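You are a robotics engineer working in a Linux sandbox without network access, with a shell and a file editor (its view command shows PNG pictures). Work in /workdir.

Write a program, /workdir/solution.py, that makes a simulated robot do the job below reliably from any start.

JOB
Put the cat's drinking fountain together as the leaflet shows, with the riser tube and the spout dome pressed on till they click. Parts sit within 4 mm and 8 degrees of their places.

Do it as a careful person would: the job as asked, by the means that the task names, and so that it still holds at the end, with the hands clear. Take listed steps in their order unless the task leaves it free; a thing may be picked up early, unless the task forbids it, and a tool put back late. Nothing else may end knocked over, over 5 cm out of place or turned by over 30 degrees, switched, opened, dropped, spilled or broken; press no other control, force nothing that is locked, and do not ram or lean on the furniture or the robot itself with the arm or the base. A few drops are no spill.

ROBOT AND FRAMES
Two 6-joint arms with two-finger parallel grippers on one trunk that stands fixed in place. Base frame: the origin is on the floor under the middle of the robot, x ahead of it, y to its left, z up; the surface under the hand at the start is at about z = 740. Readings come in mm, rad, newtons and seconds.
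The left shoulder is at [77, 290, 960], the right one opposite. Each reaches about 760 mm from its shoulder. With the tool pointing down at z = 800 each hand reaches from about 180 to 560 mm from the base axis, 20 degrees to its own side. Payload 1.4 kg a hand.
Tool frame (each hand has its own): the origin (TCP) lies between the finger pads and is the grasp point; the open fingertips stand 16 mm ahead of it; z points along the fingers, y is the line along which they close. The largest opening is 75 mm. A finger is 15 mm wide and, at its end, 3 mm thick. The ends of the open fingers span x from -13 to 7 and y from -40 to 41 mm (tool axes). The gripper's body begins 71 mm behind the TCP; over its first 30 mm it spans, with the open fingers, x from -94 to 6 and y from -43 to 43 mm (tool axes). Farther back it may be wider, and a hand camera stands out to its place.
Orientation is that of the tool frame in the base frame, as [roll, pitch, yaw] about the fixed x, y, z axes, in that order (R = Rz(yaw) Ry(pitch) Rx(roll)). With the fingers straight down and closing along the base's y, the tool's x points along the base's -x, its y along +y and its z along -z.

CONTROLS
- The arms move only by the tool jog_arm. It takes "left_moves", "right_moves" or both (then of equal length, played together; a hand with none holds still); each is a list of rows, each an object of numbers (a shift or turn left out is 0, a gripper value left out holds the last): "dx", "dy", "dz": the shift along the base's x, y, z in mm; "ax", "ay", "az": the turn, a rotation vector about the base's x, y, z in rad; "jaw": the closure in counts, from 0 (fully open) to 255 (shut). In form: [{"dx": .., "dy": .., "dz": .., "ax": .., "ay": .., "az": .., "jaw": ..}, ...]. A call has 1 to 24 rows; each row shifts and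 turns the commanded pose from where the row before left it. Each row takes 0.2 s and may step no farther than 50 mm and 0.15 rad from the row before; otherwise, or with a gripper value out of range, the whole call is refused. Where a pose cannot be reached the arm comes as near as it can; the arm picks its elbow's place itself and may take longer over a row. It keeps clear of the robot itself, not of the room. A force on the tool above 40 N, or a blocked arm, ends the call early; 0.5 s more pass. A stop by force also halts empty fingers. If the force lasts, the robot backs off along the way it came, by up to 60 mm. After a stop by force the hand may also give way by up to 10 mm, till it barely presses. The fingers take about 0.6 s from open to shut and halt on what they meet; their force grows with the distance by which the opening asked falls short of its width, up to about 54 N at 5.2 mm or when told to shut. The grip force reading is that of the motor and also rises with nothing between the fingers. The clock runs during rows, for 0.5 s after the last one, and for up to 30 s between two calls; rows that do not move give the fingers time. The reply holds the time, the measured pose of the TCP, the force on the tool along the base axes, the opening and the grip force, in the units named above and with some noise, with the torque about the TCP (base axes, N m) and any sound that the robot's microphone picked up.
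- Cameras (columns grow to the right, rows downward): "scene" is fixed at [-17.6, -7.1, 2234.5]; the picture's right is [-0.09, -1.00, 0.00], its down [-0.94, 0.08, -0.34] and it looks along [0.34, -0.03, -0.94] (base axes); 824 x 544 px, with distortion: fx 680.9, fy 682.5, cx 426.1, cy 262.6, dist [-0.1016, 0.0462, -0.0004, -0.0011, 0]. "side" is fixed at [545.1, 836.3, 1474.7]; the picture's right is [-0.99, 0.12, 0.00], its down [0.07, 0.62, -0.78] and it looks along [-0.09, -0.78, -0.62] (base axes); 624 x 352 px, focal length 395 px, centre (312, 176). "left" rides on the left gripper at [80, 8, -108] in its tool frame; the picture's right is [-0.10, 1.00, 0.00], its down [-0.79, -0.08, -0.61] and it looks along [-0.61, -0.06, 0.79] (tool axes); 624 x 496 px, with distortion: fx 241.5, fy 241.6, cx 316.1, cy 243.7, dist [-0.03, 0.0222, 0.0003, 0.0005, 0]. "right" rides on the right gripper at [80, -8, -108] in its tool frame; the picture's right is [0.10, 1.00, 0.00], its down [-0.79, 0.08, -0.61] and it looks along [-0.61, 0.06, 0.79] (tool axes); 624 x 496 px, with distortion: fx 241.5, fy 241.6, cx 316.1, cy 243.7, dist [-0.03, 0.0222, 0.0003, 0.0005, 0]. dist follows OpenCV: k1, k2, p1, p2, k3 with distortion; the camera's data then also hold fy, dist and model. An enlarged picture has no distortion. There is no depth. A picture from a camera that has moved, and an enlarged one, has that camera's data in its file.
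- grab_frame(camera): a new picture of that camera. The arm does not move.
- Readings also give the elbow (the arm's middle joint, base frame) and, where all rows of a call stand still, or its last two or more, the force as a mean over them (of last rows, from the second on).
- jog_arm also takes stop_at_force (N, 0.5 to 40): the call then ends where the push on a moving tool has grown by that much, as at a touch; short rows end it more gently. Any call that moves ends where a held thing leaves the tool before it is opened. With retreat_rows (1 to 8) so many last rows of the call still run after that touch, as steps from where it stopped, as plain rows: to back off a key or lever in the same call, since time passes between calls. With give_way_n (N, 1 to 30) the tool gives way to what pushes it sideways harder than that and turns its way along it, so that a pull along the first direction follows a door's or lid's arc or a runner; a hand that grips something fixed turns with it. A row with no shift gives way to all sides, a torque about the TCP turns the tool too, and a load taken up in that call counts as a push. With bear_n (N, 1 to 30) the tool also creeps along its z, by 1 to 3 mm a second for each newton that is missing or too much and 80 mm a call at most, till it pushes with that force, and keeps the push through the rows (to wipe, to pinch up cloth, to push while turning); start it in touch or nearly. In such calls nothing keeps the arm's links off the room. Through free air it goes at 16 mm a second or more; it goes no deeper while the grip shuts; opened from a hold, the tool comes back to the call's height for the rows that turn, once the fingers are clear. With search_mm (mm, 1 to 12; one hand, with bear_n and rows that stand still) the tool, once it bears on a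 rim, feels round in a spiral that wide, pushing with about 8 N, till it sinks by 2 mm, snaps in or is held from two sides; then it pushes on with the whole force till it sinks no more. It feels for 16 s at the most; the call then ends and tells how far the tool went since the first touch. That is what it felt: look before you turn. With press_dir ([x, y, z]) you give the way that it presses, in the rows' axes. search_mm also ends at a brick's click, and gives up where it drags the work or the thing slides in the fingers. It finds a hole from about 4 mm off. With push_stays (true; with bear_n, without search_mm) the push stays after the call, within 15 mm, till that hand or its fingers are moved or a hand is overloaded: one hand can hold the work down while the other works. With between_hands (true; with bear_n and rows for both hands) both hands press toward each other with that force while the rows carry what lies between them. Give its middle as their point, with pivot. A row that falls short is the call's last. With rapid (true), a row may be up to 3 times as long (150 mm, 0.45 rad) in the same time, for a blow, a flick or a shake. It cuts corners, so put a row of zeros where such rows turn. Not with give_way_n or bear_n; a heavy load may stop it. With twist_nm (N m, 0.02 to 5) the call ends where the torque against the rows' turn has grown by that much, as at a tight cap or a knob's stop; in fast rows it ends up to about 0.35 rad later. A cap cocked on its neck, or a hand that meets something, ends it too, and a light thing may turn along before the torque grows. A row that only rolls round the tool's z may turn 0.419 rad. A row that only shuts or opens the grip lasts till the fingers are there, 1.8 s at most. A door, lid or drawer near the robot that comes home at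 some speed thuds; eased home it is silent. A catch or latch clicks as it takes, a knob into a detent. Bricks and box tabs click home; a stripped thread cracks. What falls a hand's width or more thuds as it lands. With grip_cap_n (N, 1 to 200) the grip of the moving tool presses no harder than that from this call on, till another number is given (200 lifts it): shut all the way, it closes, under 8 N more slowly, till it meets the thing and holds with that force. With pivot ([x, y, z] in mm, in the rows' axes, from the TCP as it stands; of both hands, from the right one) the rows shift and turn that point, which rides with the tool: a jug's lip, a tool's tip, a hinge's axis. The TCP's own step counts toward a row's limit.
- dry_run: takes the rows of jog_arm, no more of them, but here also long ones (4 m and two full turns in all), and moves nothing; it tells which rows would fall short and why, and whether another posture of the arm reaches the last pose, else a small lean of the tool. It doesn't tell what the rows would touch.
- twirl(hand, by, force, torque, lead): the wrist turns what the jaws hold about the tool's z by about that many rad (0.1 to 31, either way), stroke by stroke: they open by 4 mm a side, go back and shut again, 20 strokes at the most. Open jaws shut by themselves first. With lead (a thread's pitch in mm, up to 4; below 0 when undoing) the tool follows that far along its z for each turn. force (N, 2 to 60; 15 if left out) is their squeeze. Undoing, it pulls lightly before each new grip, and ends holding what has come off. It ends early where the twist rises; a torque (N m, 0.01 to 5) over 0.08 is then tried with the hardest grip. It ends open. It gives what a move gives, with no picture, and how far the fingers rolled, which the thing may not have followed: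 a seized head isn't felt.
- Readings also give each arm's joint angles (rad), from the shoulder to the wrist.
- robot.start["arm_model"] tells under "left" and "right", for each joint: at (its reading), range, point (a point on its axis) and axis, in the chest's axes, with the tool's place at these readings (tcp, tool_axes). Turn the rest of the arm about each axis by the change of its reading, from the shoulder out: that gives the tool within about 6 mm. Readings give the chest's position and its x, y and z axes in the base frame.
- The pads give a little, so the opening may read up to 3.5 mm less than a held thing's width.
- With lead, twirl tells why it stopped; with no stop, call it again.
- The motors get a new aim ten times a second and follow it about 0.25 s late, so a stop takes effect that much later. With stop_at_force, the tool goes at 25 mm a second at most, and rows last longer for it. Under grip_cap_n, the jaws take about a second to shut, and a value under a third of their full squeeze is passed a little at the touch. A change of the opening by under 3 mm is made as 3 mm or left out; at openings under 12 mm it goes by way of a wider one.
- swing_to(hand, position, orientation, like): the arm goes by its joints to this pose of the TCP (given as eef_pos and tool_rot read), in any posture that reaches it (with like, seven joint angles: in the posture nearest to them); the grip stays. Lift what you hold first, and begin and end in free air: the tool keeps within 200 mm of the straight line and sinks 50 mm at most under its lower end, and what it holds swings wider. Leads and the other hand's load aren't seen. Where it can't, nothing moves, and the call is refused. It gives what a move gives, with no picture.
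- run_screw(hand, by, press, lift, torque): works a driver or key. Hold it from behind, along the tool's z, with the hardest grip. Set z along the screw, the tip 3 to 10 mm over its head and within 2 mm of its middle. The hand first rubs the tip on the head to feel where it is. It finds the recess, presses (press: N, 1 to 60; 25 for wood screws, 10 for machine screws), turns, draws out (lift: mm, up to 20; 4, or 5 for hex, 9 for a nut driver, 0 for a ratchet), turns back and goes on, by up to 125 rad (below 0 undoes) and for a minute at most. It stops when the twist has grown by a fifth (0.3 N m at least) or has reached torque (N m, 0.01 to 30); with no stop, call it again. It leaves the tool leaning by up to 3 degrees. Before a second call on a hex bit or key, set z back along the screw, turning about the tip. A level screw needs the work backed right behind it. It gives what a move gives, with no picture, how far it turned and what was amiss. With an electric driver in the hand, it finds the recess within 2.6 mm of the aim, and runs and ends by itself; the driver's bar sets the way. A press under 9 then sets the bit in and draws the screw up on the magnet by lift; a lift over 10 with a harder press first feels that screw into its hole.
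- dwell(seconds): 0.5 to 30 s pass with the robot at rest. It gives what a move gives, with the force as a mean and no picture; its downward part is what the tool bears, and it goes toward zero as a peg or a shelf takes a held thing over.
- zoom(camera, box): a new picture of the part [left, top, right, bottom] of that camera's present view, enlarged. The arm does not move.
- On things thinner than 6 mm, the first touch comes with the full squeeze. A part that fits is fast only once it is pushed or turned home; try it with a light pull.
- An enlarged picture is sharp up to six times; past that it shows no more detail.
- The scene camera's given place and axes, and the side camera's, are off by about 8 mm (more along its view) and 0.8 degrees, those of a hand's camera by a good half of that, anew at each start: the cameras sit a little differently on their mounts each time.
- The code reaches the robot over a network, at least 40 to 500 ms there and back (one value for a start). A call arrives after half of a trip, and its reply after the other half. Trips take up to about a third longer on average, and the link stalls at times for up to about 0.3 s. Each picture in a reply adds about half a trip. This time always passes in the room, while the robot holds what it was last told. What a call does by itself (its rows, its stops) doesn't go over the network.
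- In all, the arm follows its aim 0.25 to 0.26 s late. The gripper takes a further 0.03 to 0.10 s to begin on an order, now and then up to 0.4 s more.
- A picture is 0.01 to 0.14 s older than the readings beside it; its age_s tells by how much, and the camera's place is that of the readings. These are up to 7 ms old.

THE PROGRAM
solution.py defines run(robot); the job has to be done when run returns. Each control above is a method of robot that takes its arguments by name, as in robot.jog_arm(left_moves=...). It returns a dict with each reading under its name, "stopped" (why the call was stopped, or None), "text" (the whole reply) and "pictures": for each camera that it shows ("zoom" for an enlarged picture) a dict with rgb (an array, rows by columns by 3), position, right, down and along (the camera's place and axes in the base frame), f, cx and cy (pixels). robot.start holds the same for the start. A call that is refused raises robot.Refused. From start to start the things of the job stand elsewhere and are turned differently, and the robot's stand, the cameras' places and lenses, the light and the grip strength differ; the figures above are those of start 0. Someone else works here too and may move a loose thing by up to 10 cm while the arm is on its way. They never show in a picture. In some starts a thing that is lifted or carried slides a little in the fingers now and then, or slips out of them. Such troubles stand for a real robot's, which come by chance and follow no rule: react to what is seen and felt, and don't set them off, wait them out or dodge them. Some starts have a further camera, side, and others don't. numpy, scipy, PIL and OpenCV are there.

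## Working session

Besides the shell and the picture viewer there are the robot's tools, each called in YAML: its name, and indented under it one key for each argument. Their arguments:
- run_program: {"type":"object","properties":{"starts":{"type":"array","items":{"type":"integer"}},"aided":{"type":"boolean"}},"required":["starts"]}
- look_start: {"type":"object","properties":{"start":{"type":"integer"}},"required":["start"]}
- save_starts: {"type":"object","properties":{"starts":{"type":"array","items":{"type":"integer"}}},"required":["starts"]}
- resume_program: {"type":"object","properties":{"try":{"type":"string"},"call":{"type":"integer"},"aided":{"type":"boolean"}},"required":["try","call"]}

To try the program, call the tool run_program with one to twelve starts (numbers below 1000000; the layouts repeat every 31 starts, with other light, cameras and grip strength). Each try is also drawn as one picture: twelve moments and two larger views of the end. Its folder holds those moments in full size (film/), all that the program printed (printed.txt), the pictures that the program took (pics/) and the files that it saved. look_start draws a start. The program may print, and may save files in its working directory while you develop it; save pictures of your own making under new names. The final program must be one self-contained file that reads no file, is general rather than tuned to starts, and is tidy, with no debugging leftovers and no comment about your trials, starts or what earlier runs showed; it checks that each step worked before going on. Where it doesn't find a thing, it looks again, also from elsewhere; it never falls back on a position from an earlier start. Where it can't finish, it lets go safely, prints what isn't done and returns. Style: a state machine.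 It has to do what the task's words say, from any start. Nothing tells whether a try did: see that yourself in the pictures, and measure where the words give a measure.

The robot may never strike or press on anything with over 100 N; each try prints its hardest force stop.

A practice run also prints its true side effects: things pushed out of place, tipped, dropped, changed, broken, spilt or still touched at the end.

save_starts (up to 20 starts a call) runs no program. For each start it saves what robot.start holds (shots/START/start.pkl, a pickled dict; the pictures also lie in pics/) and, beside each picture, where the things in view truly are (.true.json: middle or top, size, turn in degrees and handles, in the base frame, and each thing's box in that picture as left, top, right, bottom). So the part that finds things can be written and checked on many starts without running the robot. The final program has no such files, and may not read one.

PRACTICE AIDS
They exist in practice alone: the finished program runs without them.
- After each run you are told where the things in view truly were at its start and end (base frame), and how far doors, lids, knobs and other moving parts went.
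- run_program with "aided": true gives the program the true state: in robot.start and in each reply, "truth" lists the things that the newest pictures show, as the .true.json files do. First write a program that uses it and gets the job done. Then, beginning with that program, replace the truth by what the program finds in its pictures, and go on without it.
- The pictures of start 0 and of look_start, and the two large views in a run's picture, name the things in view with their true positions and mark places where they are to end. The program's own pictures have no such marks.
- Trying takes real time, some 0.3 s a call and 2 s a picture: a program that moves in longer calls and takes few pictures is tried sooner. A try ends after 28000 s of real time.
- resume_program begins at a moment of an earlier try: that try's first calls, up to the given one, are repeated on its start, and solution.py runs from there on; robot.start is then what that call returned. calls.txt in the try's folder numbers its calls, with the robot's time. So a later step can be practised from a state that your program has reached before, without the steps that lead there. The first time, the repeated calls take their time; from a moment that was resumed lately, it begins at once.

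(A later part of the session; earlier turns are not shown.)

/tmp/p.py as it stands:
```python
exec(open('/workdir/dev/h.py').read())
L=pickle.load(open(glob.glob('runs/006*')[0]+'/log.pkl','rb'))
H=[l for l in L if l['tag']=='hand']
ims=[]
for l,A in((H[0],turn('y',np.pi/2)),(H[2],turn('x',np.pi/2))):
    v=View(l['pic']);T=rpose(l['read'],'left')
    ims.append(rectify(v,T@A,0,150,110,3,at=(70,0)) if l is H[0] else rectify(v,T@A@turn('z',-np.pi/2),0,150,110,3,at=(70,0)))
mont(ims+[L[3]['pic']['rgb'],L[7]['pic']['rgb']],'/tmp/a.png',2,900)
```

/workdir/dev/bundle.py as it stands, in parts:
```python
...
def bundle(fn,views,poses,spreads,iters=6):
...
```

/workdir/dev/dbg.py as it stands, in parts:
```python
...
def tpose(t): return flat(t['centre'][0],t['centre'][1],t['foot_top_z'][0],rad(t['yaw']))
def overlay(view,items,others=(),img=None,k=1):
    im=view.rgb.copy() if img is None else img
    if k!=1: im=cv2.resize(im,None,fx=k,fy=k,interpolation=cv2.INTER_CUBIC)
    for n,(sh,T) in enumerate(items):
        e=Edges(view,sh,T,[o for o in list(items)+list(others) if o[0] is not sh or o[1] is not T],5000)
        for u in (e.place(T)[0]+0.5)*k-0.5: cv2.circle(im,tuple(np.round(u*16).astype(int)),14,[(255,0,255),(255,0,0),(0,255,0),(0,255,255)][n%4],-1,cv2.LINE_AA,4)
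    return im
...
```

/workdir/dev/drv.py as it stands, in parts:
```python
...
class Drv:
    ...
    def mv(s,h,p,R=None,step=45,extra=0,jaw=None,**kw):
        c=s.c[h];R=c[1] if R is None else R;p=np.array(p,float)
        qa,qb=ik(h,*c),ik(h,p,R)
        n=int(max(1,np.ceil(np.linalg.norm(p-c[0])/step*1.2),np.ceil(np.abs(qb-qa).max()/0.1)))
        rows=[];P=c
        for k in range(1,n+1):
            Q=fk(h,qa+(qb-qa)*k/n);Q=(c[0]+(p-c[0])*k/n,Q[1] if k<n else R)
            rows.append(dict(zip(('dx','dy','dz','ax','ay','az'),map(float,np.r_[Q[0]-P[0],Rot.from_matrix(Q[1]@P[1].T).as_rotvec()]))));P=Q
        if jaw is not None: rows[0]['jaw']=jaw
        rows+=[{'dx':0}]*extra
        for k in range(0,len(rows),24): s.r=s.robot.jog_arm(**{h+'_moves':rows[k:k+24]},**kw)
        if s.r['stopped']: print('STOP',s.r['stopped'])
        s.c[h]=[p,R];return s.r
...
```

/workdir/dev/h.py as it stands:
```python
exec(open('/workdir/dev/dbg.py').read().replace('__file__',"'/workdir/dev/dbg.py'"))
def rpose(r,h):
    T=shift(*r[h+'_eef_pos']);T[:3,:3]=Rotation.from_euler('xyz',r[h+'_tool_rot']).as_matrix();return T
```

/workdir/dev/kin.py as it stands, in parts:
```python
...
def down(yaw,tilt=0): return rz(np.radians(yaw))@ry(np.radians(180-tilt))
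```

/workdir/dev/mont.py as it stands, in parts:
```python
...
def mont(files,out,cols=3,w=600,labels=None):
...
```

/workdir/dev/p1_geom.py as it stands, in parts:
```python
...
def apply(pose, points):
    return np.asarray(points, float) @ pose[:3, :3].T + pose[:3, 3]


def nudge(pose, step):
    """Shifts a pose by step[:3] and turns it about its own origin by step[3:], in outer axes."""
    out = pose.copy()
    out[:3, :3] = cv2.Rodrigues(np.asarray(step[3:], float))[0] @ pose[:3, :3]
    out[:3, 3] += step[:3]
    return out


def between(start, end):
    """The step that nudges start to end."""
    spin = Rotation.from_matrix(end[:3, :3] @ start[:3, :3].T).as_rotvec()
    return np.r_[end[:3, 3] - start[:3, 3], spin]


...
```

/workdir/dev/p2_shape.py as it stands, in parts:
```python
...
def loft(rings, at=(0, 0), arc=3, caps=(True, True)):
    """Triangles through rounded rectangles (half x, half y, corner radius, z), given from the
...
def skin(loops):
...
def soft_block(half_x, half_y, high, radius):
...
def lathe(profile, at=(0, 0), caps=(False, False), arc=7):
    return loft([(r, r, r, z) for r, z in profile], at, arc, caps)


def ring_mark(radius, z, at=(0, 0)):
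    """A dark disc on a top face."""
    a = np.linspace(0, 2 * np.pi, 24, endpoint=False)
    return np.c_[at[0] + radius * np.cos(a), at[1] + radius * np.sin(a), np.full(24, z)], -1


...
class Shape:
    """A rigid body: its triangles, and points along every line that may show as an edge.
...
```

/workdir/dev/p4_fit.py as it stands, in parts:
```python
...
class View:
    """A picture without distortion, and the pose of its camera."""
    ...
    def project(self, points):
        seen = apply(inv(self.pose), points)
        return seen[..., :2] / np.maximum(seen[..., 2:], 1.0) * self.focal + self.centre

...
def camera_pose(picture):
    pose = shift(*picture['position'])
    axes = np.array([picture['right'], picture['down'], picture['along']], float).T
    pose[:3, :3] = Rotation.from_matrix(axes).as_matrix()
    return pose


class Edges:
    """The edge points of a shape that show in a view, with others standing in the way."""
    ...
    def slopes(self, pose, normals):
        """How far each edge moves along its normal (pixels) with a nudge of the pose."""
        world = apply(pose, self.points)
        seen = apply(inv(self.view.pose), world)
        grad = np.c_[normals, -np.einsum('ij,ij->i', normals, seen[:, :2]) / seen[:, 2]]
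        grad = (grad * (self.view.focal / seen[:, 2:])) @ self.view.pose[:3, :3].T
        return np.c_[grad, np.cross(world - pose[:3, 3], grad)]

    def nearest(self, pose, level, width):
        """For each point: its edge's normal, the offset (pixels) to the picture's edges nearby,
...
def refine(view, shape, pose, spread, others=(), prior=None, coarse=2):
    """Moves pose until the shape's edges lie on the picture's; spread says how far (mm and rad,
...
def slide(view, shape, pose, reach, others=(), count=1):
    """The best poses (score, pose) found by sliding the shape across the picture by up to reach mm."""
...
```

View /tmp/a.png

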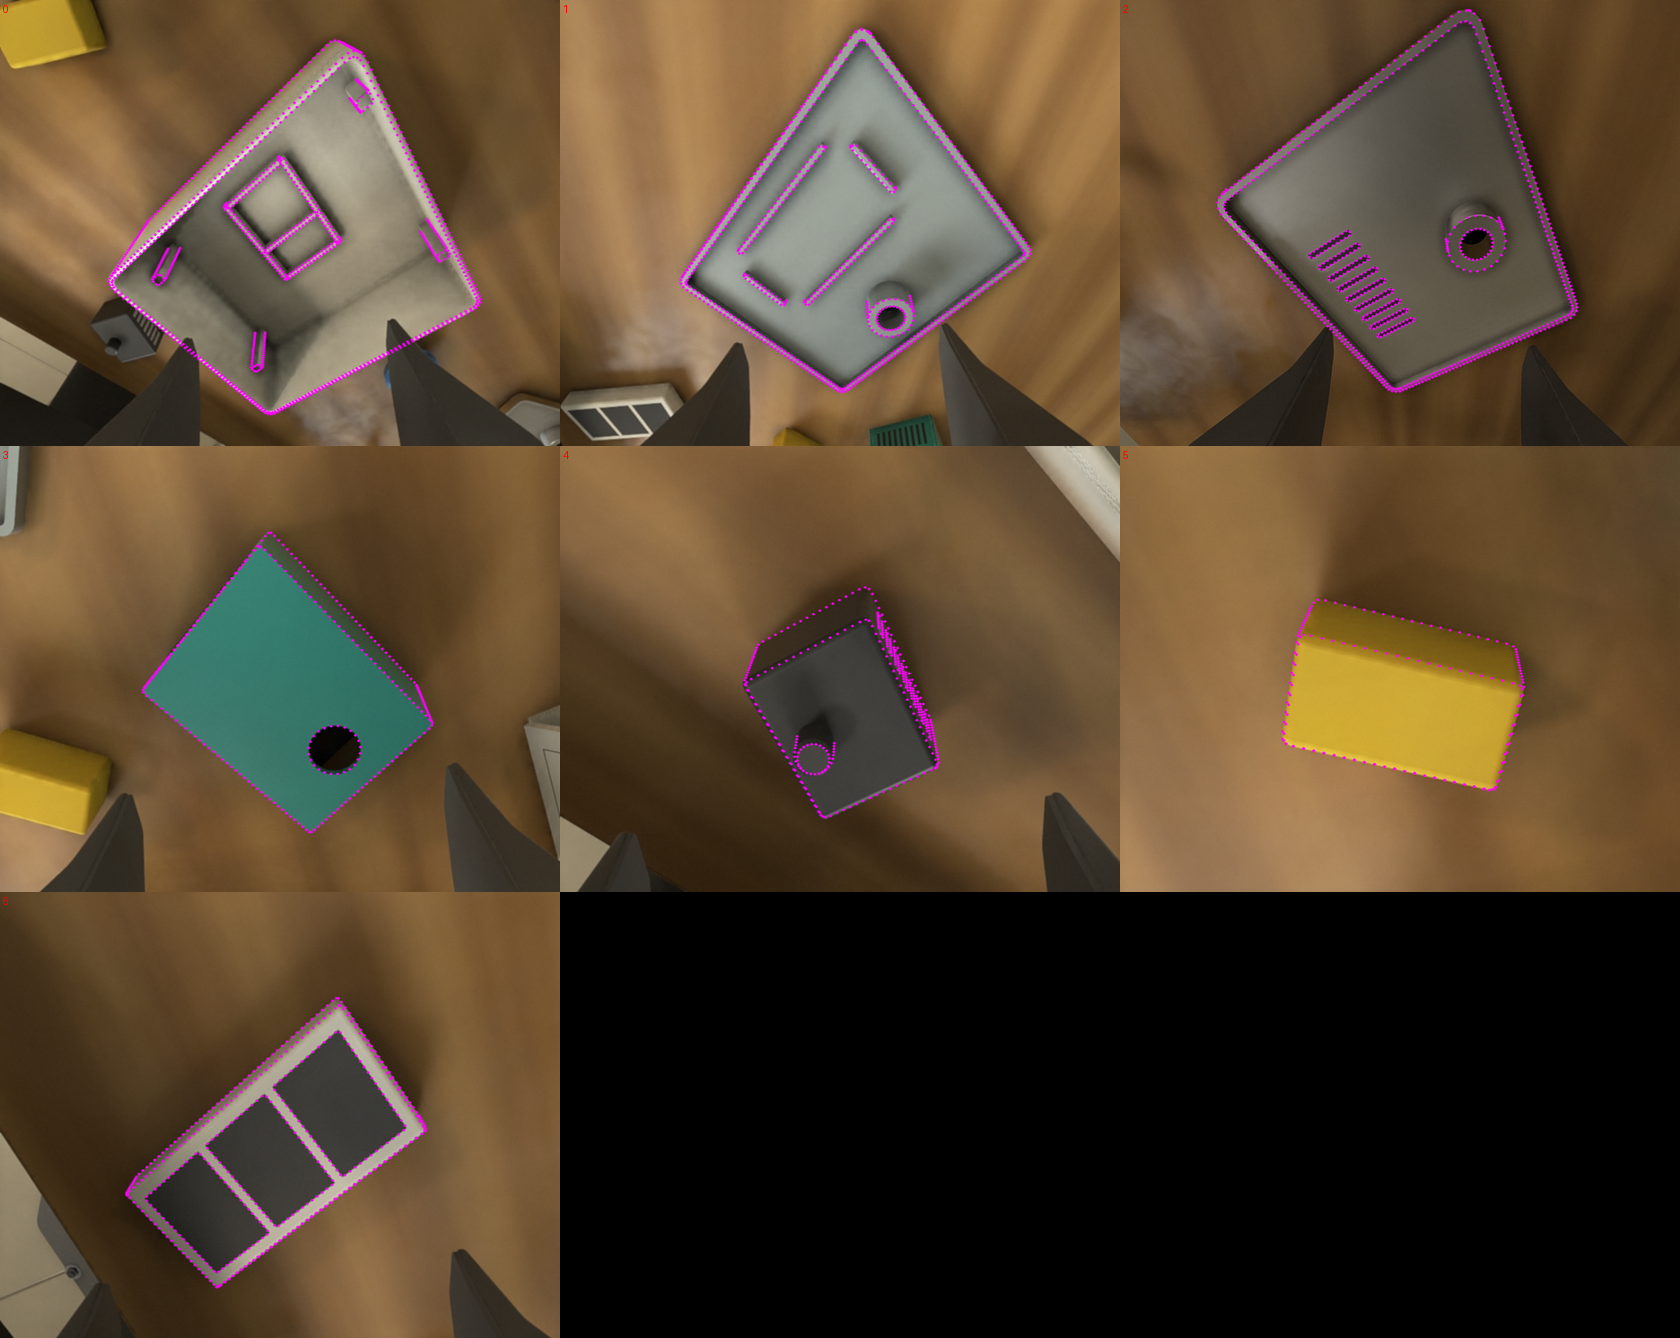

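```bash
cd /workdir; sed -i 's#np.abs(qb-qa).max()/0.1#np.abs(qb-qa).sum()/0.14#' dev/drv.py; rm /tmp/a.png
```

```text
(no output)
```

run_program:
  starts: [6]
  aided: true

```text
start 6: the program ran to its end; ended at 50 s after 46 calls; force stops 0; side effects: none; picture: runs/007_start6/film.png
truly, at the start (base frame, mm): fountain tank middle [408.0, 69.0, 782.0], turned 176.0 degrees; fountain pump middle [282.0, 197.0, 763.0], turned -6.0 degrees; foam block middle [416.0, 215.0, 755.0], turned -98.0 degrees; pump cover middle [337.0, 427.0, 760.0], turned 165.0 degrees; filter deck middle [531.0, 376.0, 752.0], turned 155.0 degrees; carbon filter middle [378.0, 571.0, 749.0], turned -174.0 degrees; drinking plate middle [619.0, -219.0, 754.0], turned 106.0 degrees; riser tube middle [412.0, -215.0, 790.0], turned -111.0 degrees; spout dome middle [309.0, -207.0, 757.0], turned 87.0 degrees; drying stand middle [398.0, -252.0, 753.0], turned -111.0 degrees
truly, at the end (base frame, mm): fountain tank middle [408.0, 69.0, 782.0], turned 176.0 degrees; fountain pump middle [282.0, 197.0, 763.0], turned -6.0 degrees; foam block middle [416.0, 215.0, 755.0], turned -98.0 degrees; pump cover middle [337.0, 427.0, 760.0], turned 165.0 degrees; filter deck middle [531.0, 376.0, 752.0], turned 155.0 degrees; carbon filter middle [378.0, 571.0, 749.0], turned -174.0 degrees; drinking plate middle [619.0, -219.0, 754.0], turned 106.0 degrees; riser tube middle [412.0, -215.0, 790.0], turned -111.0 degrees; spout dome middle [309.0, -207.0, 757.0], turned 87.0 degrees; leaflet middle [786.0, 198.0, 873.0], turned -87.0 degrees; drying stand middle [398.0, -252.0, 753.0], turned -111.0 degrees
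STOP stopped in row 5 (right hand): the arm was blocked; the commanded pose is now the measured one
left 0 75.0 0.1
left 85 49.9 0.0
left 170 25.1 0.1
left 255 0.0 39.4
left 0 75.0 0.1
right 0 75.0 0.1
right 85 49.9 0.1
right 170 25.1 0.1
right 255 0.0 39.6
right 0 75.0 0.0
```

```bash
cd /workdir; sed -i 's/006\*/007*/' /tmp/p.py; sed -i 's/2,900/2,760/' /tmp/p.py; python /tmp/p.py
```

```text
(no output)
```

View /tmp/a.png

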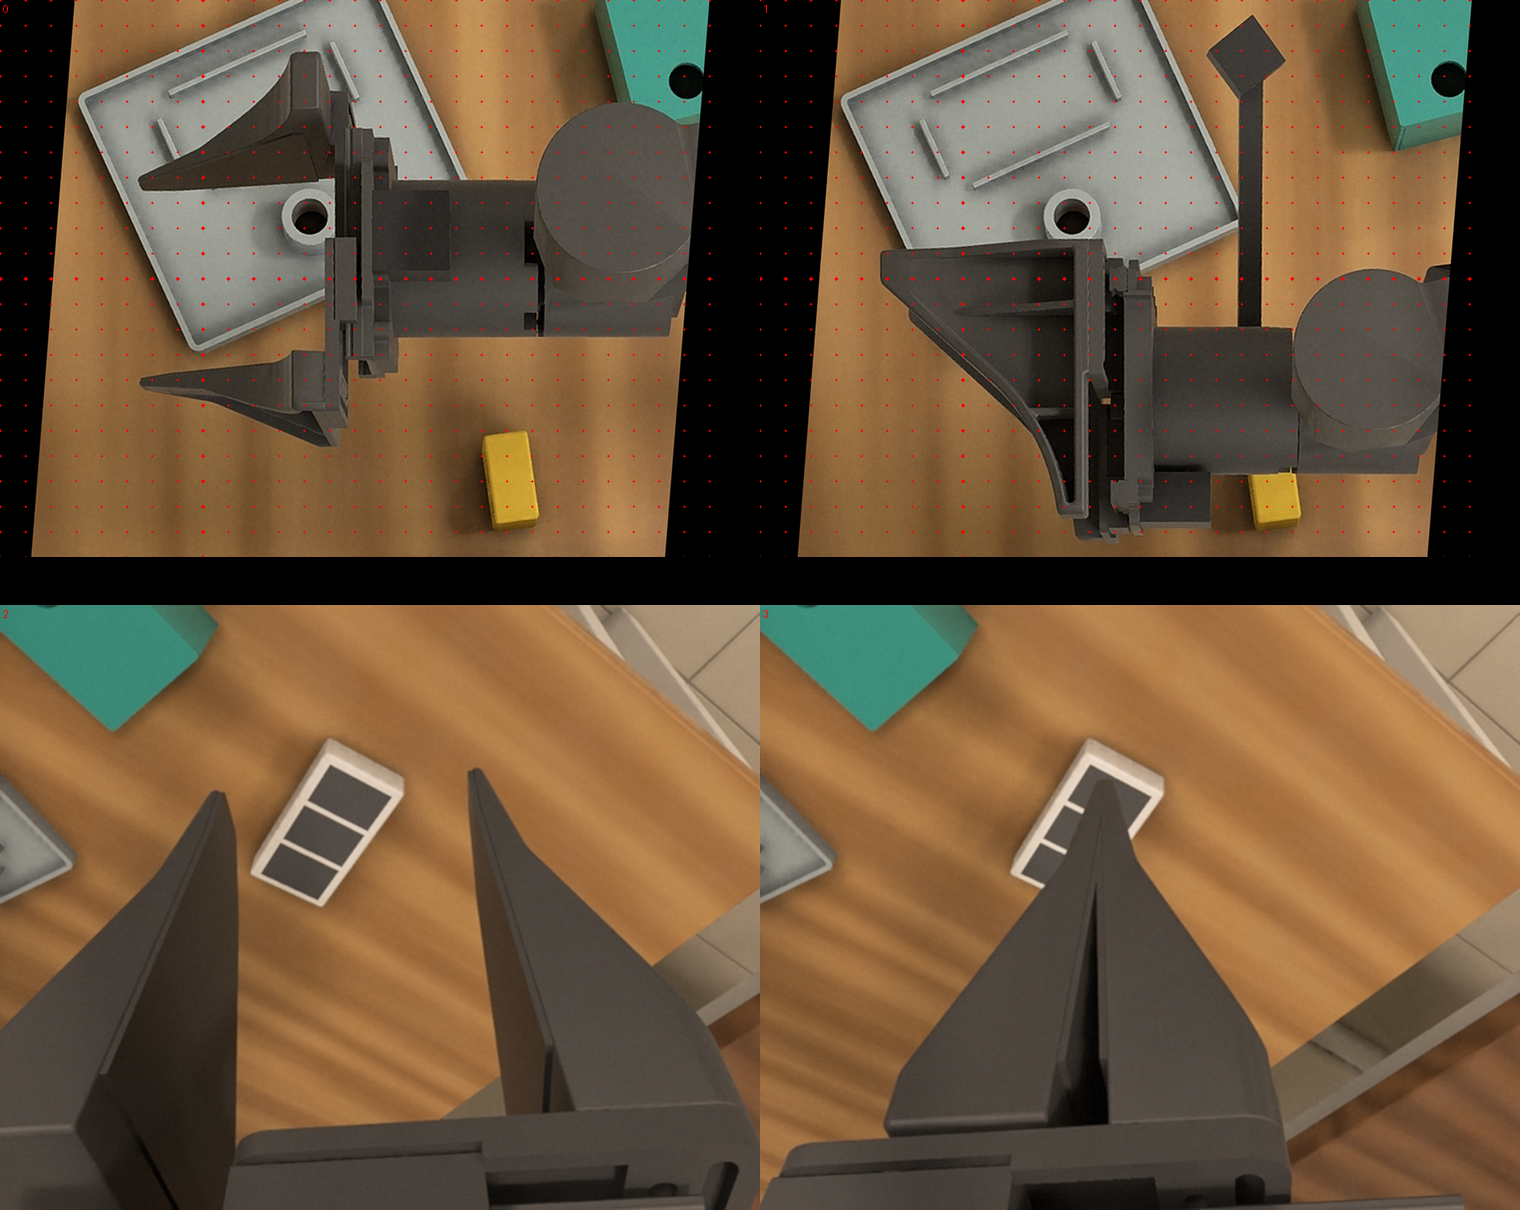

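```bash
cd /workdir; cat > dev/fing.py <<'EOF'
exec(open('/workdir/dev/h.py').read())
import inspect
def finger(opening,rings,sg):
    loops=[]
    for z,x0,x1,y0,y1,y2 in rings:
        l=np.array([(x1,y0,z),(x1,y1,z),(x0,y2,z),(x0,y0,z)],float)+[0,opening/2,0]
        loops.append(l if sg>0 else (l*[1,-1,1])[::-1])
    return skin([np.tile(loops[0].mean(0),(4,1)),*loops,np.tile(loops[-1].mean(0),(4,1))])
P0=dict(a0=-7.,a1=4.,ay=3.,b0=-22.,b1=5.,bi=0.5,by=7.,bb=5.,c0=-44.,c1=6.,ci=1.5,cy=15.,cb=12.,d0=-66.,d1=7.,di=2.5,dy=24.,db=20.,e0=-92.,e1=7.,ei=3.,ey=26.,eb=24.)
def rings(p): return [(-62,p['e0'],p['e1'],p['ei'],p['ey'],p['eb']),(-50,p['e0'],p['e1'],p['ei'],p['ey'],p['eb']),(-40,p['d0'],p['d1'],p['di'],p['dy'],p['db']),(-20,p['c0'],p['c1'],p['ci'],p['cy'],p['cb']),(0,p['b0'],p['b1'],p['bi'],p['by'],p['bb']),(16,p['a0'],p['a1'],0,p['ay'],p['ay'])]
def hand(p,o):
    s=Shape([finger(o,rings(p),1),finger(o,rings(p),-1)],(),(-.6,-.3,-.1),2.);s.shade*=0;return s
L=pickle.load(open('/workdir/runs/007_start6/log.pkl','rb'))
if __name__=='__main__':
  ims=[]
  for l in [L[1],L[3],L[7]]+[l for l in L if l['tag']=='hand'][:3]:
    h=l['cam'] if l['cam'] in('left','right') else 'left';v=View(l['pic']);T=rpose(l['read'],h);sh=hand(P0,l['read'][h+'_opening'])
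    T1=slide(v,sh,T,10 if h==l['cam'] else 25)[0][1];f=refine(v,sh,T1,[5,5,5,.01,.01,.01] if h==l['cam'] else [10,10,10,.05,.05,.05],prior=T,coarse=3)
    print(f.match,between(np.eye(4),inv(T)@f.pose))
    ims.append(overlay(v,[(sh,f.pose)]))
  mont(ims,'/tmp/a.png',3,600)
EOF
python dev/fing.py
```

```text
0.4023502012336586 [-3.68 -8.28 -1.35 -0.01  0.01  0.  ]
0.40226125732654283 [-4.17 -8.56 -0.48 -0.01  0.01 -0.01]
0.38132685311550824 [-6.33 -8.91 -2.23 -0.01  0.02 -0.01]
0.492820608957937 [-10.6   -3.39   1.68   0.01   0.01   0.07]
0.4742052154512289 [-10.06  10.58 -14.43   0.01   0.02   0.05]
0.45000153730552966 [-5.05  3.03  3.25  0.05  0.01  0.06]
```

View /tmp/a.png

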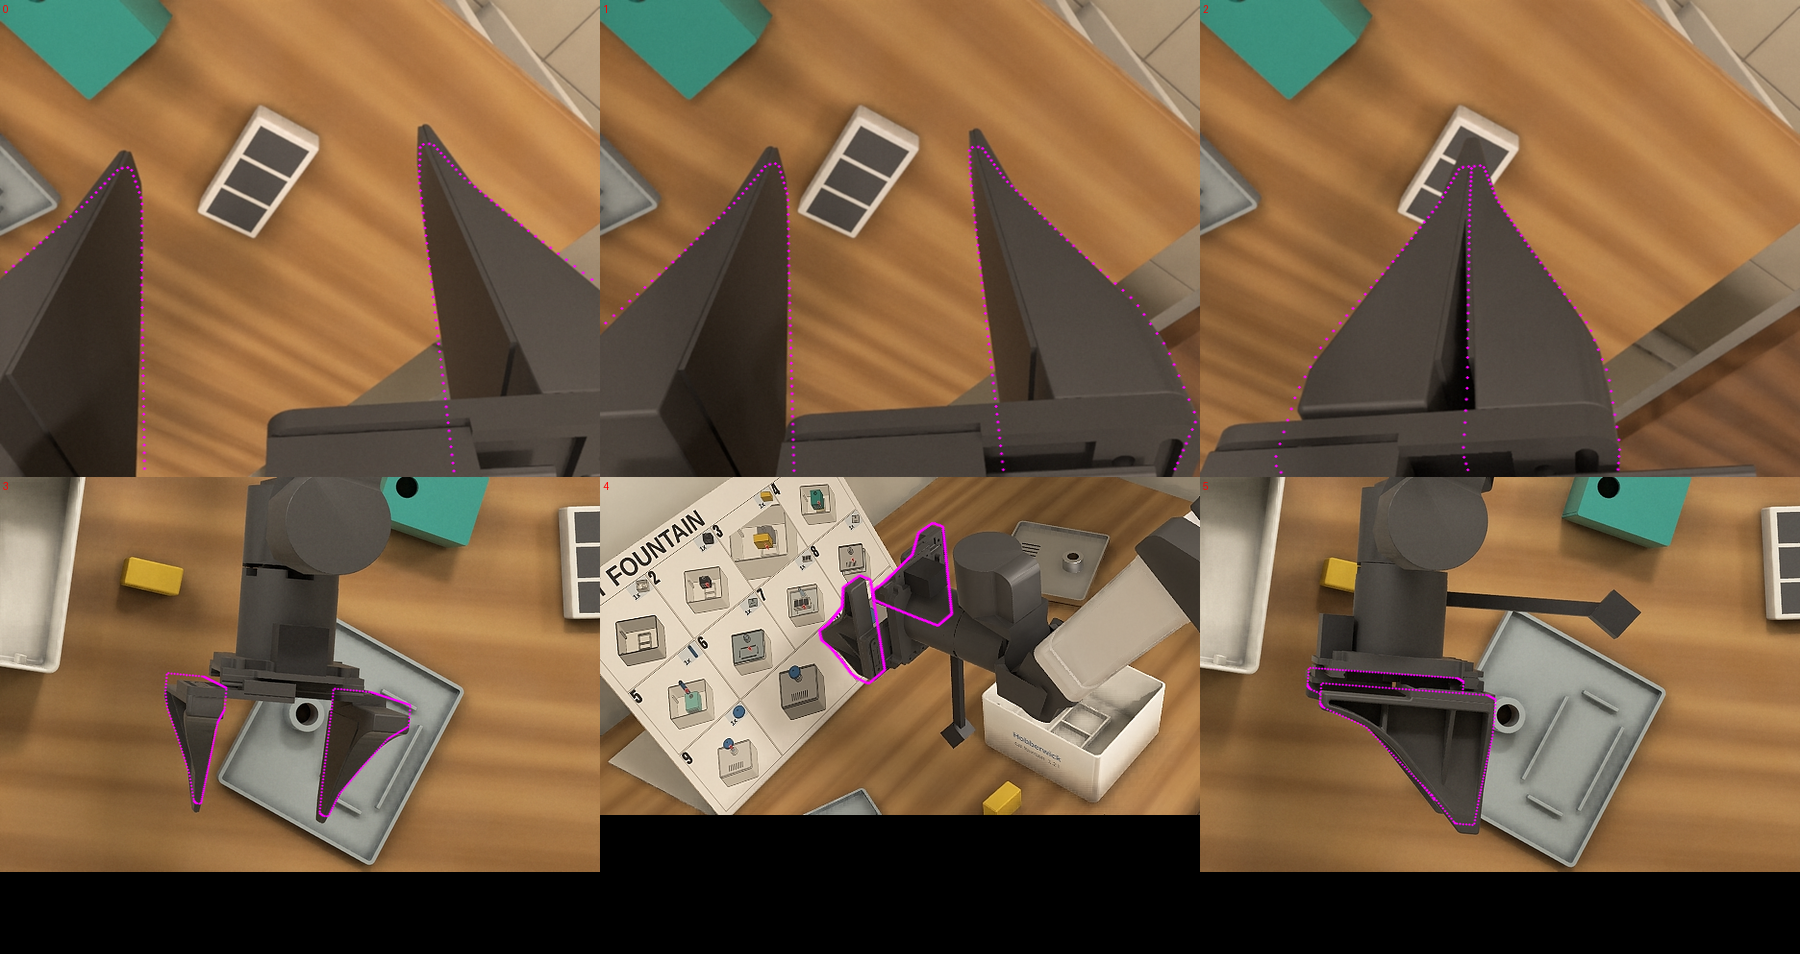

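```bash
cd /workdir; cat > dev/fing2.py <<'EOF'
exec(open('/workdir/dev/fing.py').read().split("if __name__")[0])
P0=dict(a0=-6.,a1=4.,ay=2.5,t0=-11.,t1=5.,ty=4.,b0=-18.,b1=5.,bi=0.3,by=5.5,c0=-39.,c1=6.,ci=1.5,cy=12.,d0=-60.,d1=7.,di=2.5,dy=21.,e0=-76.,e1=7.,ei=3.,ey=26.)
def rings(p): return [(-66,-92,p['e1'],p['ei'],p['ey'],p['ey']),(-54,p['e0'],p['e1'],p['ei'],p['ey'],p['ey']*.9),(-40,p['d0'],p['d1'],p['di'],p['dy'],p['dy']*.8),(-20,p['c0'],p['c1'],p['ci'],p['cy'],p['cy']*.8),(0,p['b0'],p['b1'],p['bi'],p['by'],p['by']*.9),(10,p['t0'],p['t1'],0,p['ty'],p['ty']),(16,p['a0'],p['a1'],0,p['ay'],p['ay'])]
RACK=Shape([loft([(52,70,0,-100),(52,70,0,-56)],(-42,0),1)])
G=[]
for h in('left','right'):
    ls=[l for l in L if l['tag']=='fing' and l['cam']==h and l['box'] is not None][:4]
    G.append(dict(v=[(View(l['pic'],inv(rpose(l['read'],h))@camera_pose(l['pic'])),l['read'][h+'_opening']) for l in ls],s=[4.5]*3+[.008]*3,oc=1,w=1))
for l in [l for l in L if l['tag']=='hand' and l['cam']=='scene']:
    G.append(dict(v=[(View(l['pic'],inv(rpose(l['read'],'left'))@camera_pose(l['pic'])),75.)],s=[10]*3+[.05]*3,oc=0,w=1))
for s in range(20):
    st=pickle.load(open(f'/workdir/shots/{s}/start.pkl','rb'))
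    for h in('left','right'): G.append(dict(v=[(View(st['pictures'][h],inv(rpose(st,h))@camera_pose(st['pictures'][h])),75.)],s=[4.5]*3+[.008]*3,oc=1,w=.5))
par=dict(P0);keys=list(par)
for g in G: g['T']=slide(g['v'][0][0],hand(par,75.),np.eye(4),14 if g['oc'] else 25,[(RACK,np.eye(4))]*g['oc'])[0][1]
for it,w in enumerate([6,5,4,3,3,2.5,2,2,1.5,1.5,1.2,1,1]):
    cache={}
    def get(o):
        if o not in cache:
            sh=hand(par,o);dS=[]
            for k in keys:
                for e in(0.01,-0.01):
                    s2=hand({**par,k:par[k]+e},o)
                    if s2.points.shape==sh.points.shape and np.abs(s2.points-sh.points).max()<0.2: dS.append((s2.points-sh.points)/e);break
                else: dS.append(sh.points*0)
            cache[o]=sh,dS
        return cache[o]
    H=np.eye(len(keys))/9;gg=np.array([P0[k]-par[k] for k in keys])/9
    for g in G:
        for rep in range(3):
            St=np.diag(1/np.array(g['s'])**2);A=St.copy();b=-St@between(np.eye(4),g['T']);B=0;C=0;c=0
            for v,o in g['v']:
                sh,dS=get(o);e=Edges(v,sh,g['T'],[(RACK,g['T'])]*g['oc'],3000);ww=w if v.focal>300 else max(w/2.5,.8)
                nr,off,tr=e.nearest(g['T'],0,ww);J=e.slopes(g['T'],nr);tr=tr/ww**2*g['w']/4*(e.points[:,2]>-57)
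                Jp=np.stack([np.einsum('ij,ij->i',d[e.index]@g['T'][:3,:3].T,J[:,:3]) for d in dS],1)
                A+=J.T@(J*tr[:,None]);b+=J.T@(tr*off);B=B+J.T@(Jp*tr[:,None]);C=C+Jp.T@(Jp*tr[:,None]);c=c+Jp.T@(tr*off)
            g['T']=nudge(g['T'],np.linalg.solve(A,b))
        H+=C-B.T@np.linalg.solve(A,B);gg+=c-B.T@np.linalg.solve(A,b)
    d=np.linalg.solve(H,gg)
    for k,x in zip(keys,d): par[k]+=x*1.3
print({k:round(float(x),1) for k,x in par.items()})
E=np.array([between(np.eye(4),g['T']) for g in G]);E[:,3:]=deg(E[:,3:]);print(E[:4]);print(E[4::2].mean(0),E[5::2].mean(0),E[4:].std(0))
ims=[overlay(G[i]['v'][j][0],[(hand(par,G[i]['v'][j][1]),G[i]['T'])],[(RACK,G[i]['T'])]*G[i]['oc']) for i,j in((0,0),(0,2),(1,1),(1,3),(2,0),(3,0))]
mont(ims,'/tmp/a.png',3,600)
EOF
export OMP_NUM_THREADS=1 OPENBLAS_NUM_THREADS=1; time python dev/fing2.py
```

```text
{'a0': -5.4, 'a1': 5.1, 'ay': 2.6, 't0': -11.1, 't1': 6.4, 'ty': 3.0, 'b0': -18.8, 'b1': 5.8, 'bi': -0.1, 'by': 4.8, 'c0': -36.5, 'c1': 7.7, 'ci': 1.0, 'cy': 8.3, 'd0': -59.4, 'd1': 7.3, 'di': 1.1, 'dy': 17.7, 'e0': -75.7, 'e1': 7.7, 'ei': 2.3, 'ey': 22.6}
[[-1.38 -8.    2.53  0.51 -0.39  0.14]
 [-0.6   0.65  2.79  0.01 -0.35  0.07]
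 [-0.62 -2.32 14.84  0.14  2.23  5.28]
 [12.05  7.78 23.29  3.64  0.81 -0.24]]
[ 0.33 -0.67 -1.61  0.06  0.01 -0.02] [ 0.71  0.5   0.69 -0.03  0.02  0.02] [3.68 2.4  4.59 0.16 0.07 0.09]
real	1m30.838s
user	1m28.018s
sys	0m2.896s
```

View /tmp/a.png

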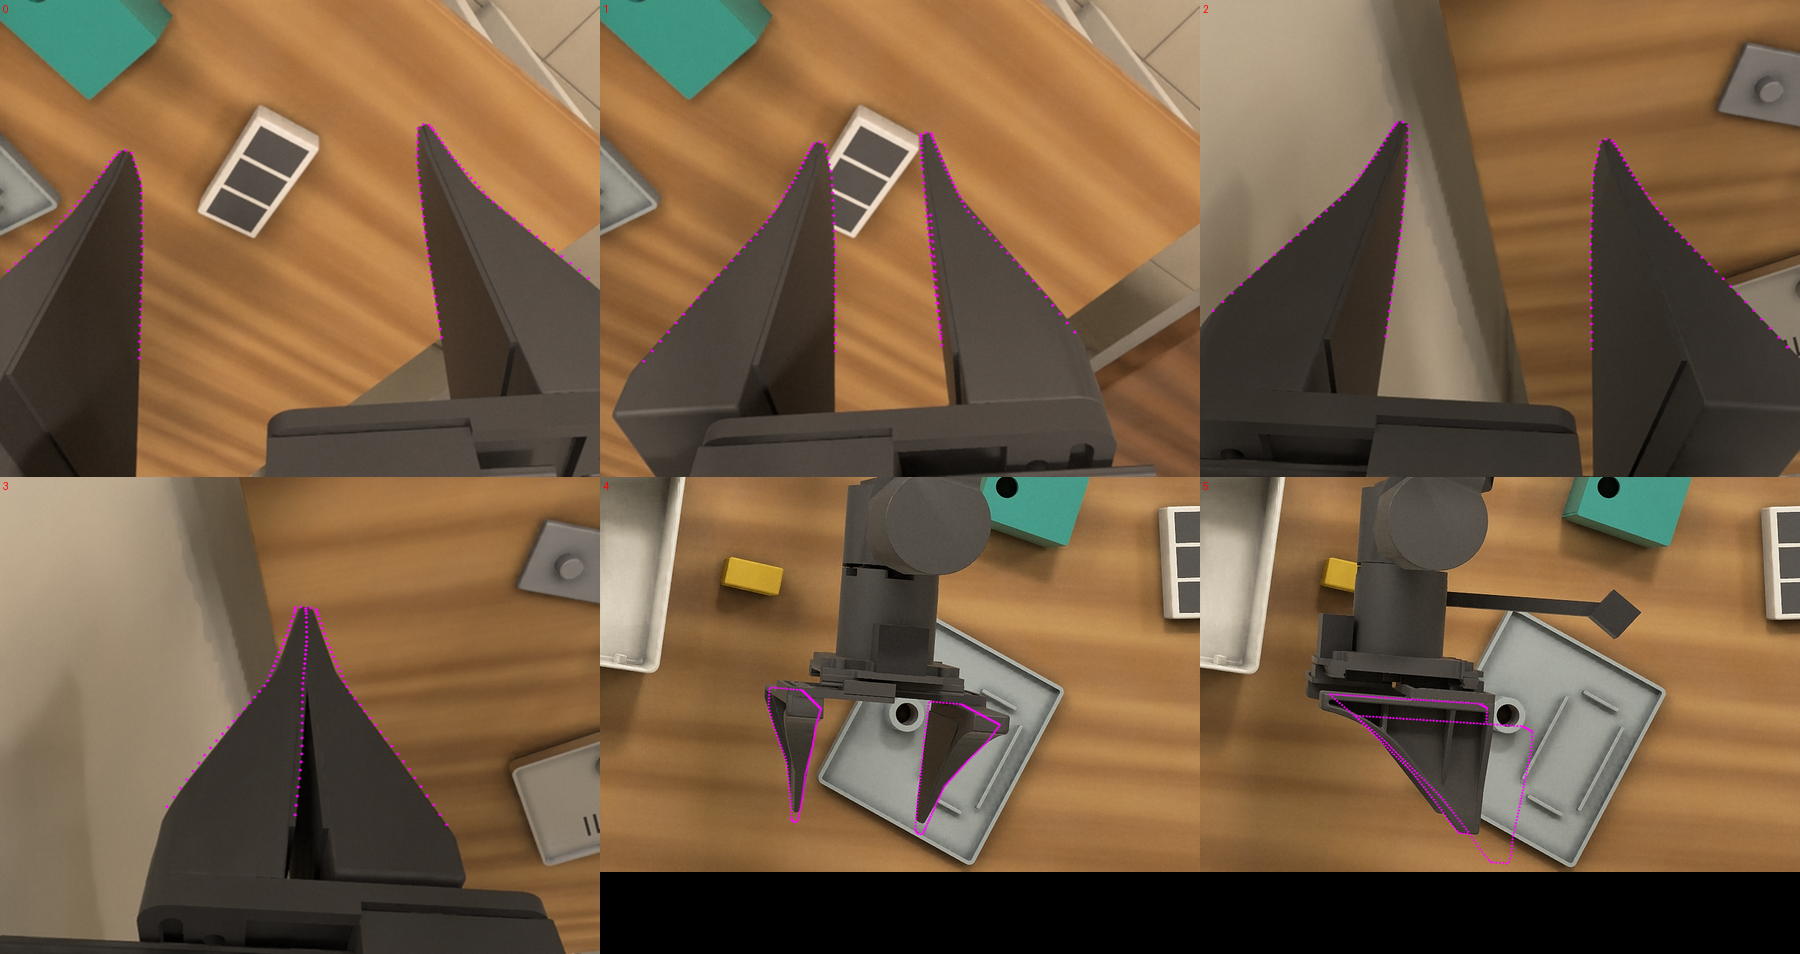

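```bash
cd /workdir; sed -i "s/if l\['tag'\]=='hand' and l\['cam'\]=='scene'/if 0/; s/,(2,0),(3,0))/)/; s/(52,70,0,-56)/(52,70,0,-61)/; s/e0=-76./e0=-80./" dev/fing2.py; (export OMP_NUM_THREADS=1 OPENBLAS_NUM_THREADS=1; python dev/fing2.py > /tmp/fing.txt 2>&1 &) ; cat > solution.py <<'EOF'
import sys; sys.path.insert(0,'/workdir/dev')
from drv import *
def run(robot):
    d=Drv(robot);h='left'
    d.mv(h,[445,46,900],down(-90),jaw=255)
    d.mv(h,[445,46,825]);d.mv(h,[575,46,825],step=10);d.mv(h,[560,46,825]);d.mv(h,[500,46,900]);d.mv(h,[300,300,950],down(0))
EOF
```

```text
(no output)
```

run_program:
  starts: [18]
  aided: true

```text
start 18: the program ran to its end; ended at 20 s after 7 calls; force stops 0; side effects: none; picture: runs/008_start18/film.png
truly, at the start (base frame, mm): fountain tank middle [418.0, 46.0, 782.0], turned -6.0 degrees; fountain pump middle [263.0, 89.0, 763.0], turned 64.0 degrees; foam block middle [401.0, 217.0, 755.0], turned -34.0 degrees; pump cover middle [507.0, 228.0, 760.0], turned -149.0 degrees; filter deck middle [420.0, 402.0, 752.0], turned -125.0 degrees; carbon filter middle [256.0, 244.0, 749.0], turned -164.0 degrees; drinking plate middle [450.0, -341.0, 754.0], turned -62.0 degrees; riser tube middle [256.0, -257.0, 790.0], turned -114.0 degrees; spout dome middle [414.0, -118.0, 757.0], turned 105.0 degrees; drying stand middle [240.0, -294.0, 753.0], turned -114.0 degrees
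truly, at the end (base frame, mm): fountain tank middle [428.0, 43.0, 782.0], turned -6.0 degrees; fountain pump middle [263.0, 89.0, 763.0], turned 64.0 degrees; foam block middle [401.0, 217.0, 755.0], turned -34.0 degrees; pump cover middle [507.0, 228.0, 760.0], turned -149.0 degrees; filter deck middle [420.0, 402.0, 752.0], turned -125.0 degrees; carbon filter middle [256.0, 244.0, 749.0], turned -164.0 degrees; drinking plate middle [450.0, -341.0, 754.0], turned -62.0 degrees; riser tube middle [256.0, -257.0, 790.0], turned -114.0 degrees; spout dome middle [414.0, -118.0, 757.0], turned 105.0 degrees; drying stand middle [240.0, -294.0, 753.0], turned -114.0 degrees
```

```bash
cd /workdir; cat > solution.py <<'EOF'
import sys; sys.path.insert(0,'/workdir/dev')
from drv import *
def run(robot):
    d=Drv(robot);h='right'
    d.mv(h,[460,-150,900],down(90),jaw=255)
    d.mv(h,[460,-150,825]);d.mv(h,[335,-150,825],step=10);d.mv(h,[345,-150,825]);d.mv(h,[345,-150,900]);d.mv(h,[300,-300,950],down(0))
EOF
cat /tmp/fing.txt
```

```text
{'a0': -5.7, 'a1': 5.0, 'ay': 2.6, 't0': -11.3, 't1': 6.0, 'ty': 3.3, 'b0': -19.5, 'b1': 4.7, 'bi': -0.1, 'by': 5.6, 'c0': -37.3, 'c1': 7.7, 'ci': 1.2, 'cy': 8.2, 'd0': -53.3, 'd1': 6.9, 'di': 1.2, 'dy': 18.0, 'e0': -80.0, 'e1': 7.7, 'ei': 2.2, 'ey': 22.6}
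[[-1.29 -8.02  2.49  0.51 -0.42  0.18]
 [-0.5   0.67  2.77  0.02 -0.36  0.07]
 [ 0.84 -1.13  4.01  0.06 -0.    0.03]
 [-2.74  2.14 -0.82  0.03 -0.02 -0.02]]
[ 0.53 -0.68 -2.22  0.08 -0.   -0.02] [ 1.05  0.43  0.65 -0.03  0.02  0.02] [3.76 2.46 4.89 0.18 0.09 0.1 ]
```

run_program:
  starts: [15]
  aided: true

```text
start 15: the program ran to its end; ended at 17 s after 6 calls; force stops 0; side effects: none; picture: runs/009_start15/film.png
truly, at the start (base frame, mm): fountain tank middle [506.0, -109.0, 782.0], turned -164.0 degrees; fountain pump middle [680.0, -61.0, 763.0], turned -146.0 degrees; foam block middle [431.0, 28.0, 755.0], turned -50.0 degrees; pump cover middle [410.0, 187.0, 760.0], turned -115.0 degrees; filter deck middle [582.0, 152.0, 752.0], turned 174.0 degrees; carbon filter middle [454.0, 339.0, 749.0], turned -23.0 degrees; drinking plate middle [582.0, -426.0, 754.0], turned -19.0 degrees; riser tube middle [381.0, -302.0, 790.0], turned -72.0 degrees; spout dome middle [411.0, -466.0, 757.0], turned -58.0 degrees; drying stand middle [393.0, -340.0, 753.0], turned -72.0 degrees
truly, at the end (base frame, mm): fountain tank middle [421.0, -135.0, 782.0], turned 175.0 degrees; fountain pump middle [680.0, -61.0, 763.0], turned -146.0 degrees; foam block middle [431.0, 28.0, 755.0], turned -50.0 degrees; pump cover middle [410.0, 187.0, 760.0], turned -115.0 degrees; filter deck middle [582.0, 152.0, 752.0], turned 174.0 degrees; carbon filter middle [454.0, 339.0, 749.0], turned -23.0 degrees; drinking plate middle [582.0, -426.0, 754.0], turned -19.0 degrees; riser tube middle [381.0, -302.0, 790.0], turned -72.0 degrees; spout dome middle [411.0, -466.0, 757.0], turned -58.0 degrees; drying stand middle [393.0, -340.0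, 753.0], turned -72.0 degrees
```

```bash
cd /workdir; cat > /tmp/p.py <<'EOF'
exec(open('/workdir/dev/bundle.py').read().split("if __name__")[0])
def dome(rs=11.,z0=22.,z1=28.,zm=31.5,rt=6.,rd=3.5,ru=24.):
    return Shape([lathe([(rs,0),(rs,z0),(ru,z0+.01),(25,z0+1),(25,z1),(16,zm),(rt,34)],caps=(1,1),arc=9)],[ring_mark(rd,34)],(-.7,0,.7),2.)
def riser(ri=5.5,c=1.,ro=8.):
    return Shape([lathe([(ri,0),(ro-c,0),(ro,c),(ro,85-c),(ro-c,85),(ri,85),(ri,0.01)])],(),(-.7,0,.7),2.)
def stand(h=8.,r=1.5,px=40.,pr=7.5,ph=20.):
    return Shape([soft_block(65,25,h,r),lathe([(pr,h),(pr,ph)],(px,0),(0,1))],(),(-.3,0,.7),3.)
L=pickle.load(open('runs/005_start18/log.pkl','rb'))
def loadpic(f):
    p=json.load(open(f+'.json'));p['rgb']=np.array(Image.open(f+'.png').convert('RGB'));return p
t0={t['name']:t for t in json.load(open('shots/0/pics/000_scene.true.json'))['things']}
ex=[dict(pic=loadpic('runs/001_start0/pics/016_zoom'),truth=t0,cam='side')]
ims=[]
for fn,name,tags in((dome,'spout dome',['spout dome']),(riser,'riser tube',['riser tube','drying stand']),(stand,'drying stand',['riser tube','drying stand'])):
    ls=ex+[l for l in L if l['box'] is not None and l['tag'] in tags];sh=fn()
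    views=[View(l['pic']) for l in ls];poses=[];sp=[]
    for l,v in zip(ls,views):
        T=tpose(l['truth'][name]);hand=l['cam'] in('left','right');s=[20,20,20,.04,.04,.04] if hand else [15,15,15,.01,.01,.02]
        c=[refine(v,sh,t,s,prior=T,coarse=3) for _,t in slide(v,sh,T,35,count=3)];f=max(c,key=lambda f:f.match);poses.append(f.pose);sp.append(s)
    sh,poses=bundle(fn,views,poses,sp,7)
    for i in (0,1,4):
        im=overlay(views[i],[(sh,poses[i])],k=2);u=views[i].project(apply(poses[i],sh.corners))*2;c=(u.min(0)+u.max(0))/2;r=np.ptp(u,axis=0).max()*.6
        ims.append(np.array(Image.fromarray(im).crop((c[0]-r,c[1]-r,c[0]+r,c[1]+r))))
mont(ims,'/tmp/a.png',3,420)
EOF
python /tmp/p.py
```

```text
dome {'rs': 12.36, 'z0': 15.58, 'z1': 24.65, 'zm': 32.23, 'rt': 6.0, 'rd': 3.52, 'ru': 23.94} [0.81 0.69 0.84 0.77 0.8  0.81 0.79]
riser {'ri': 5.29, 'c': 0.05, 'ro': 7.92} [0.76 0.58 0.68 0.59 0.66 0.64 0.63]
stand {'h': 6.86, 'r': 1.06, 'px': 40.15, 'pr': 7.63, 'ph': 17.04} [0.59 0.52 0.69 0.52 0.57 0.6  0.58]
```

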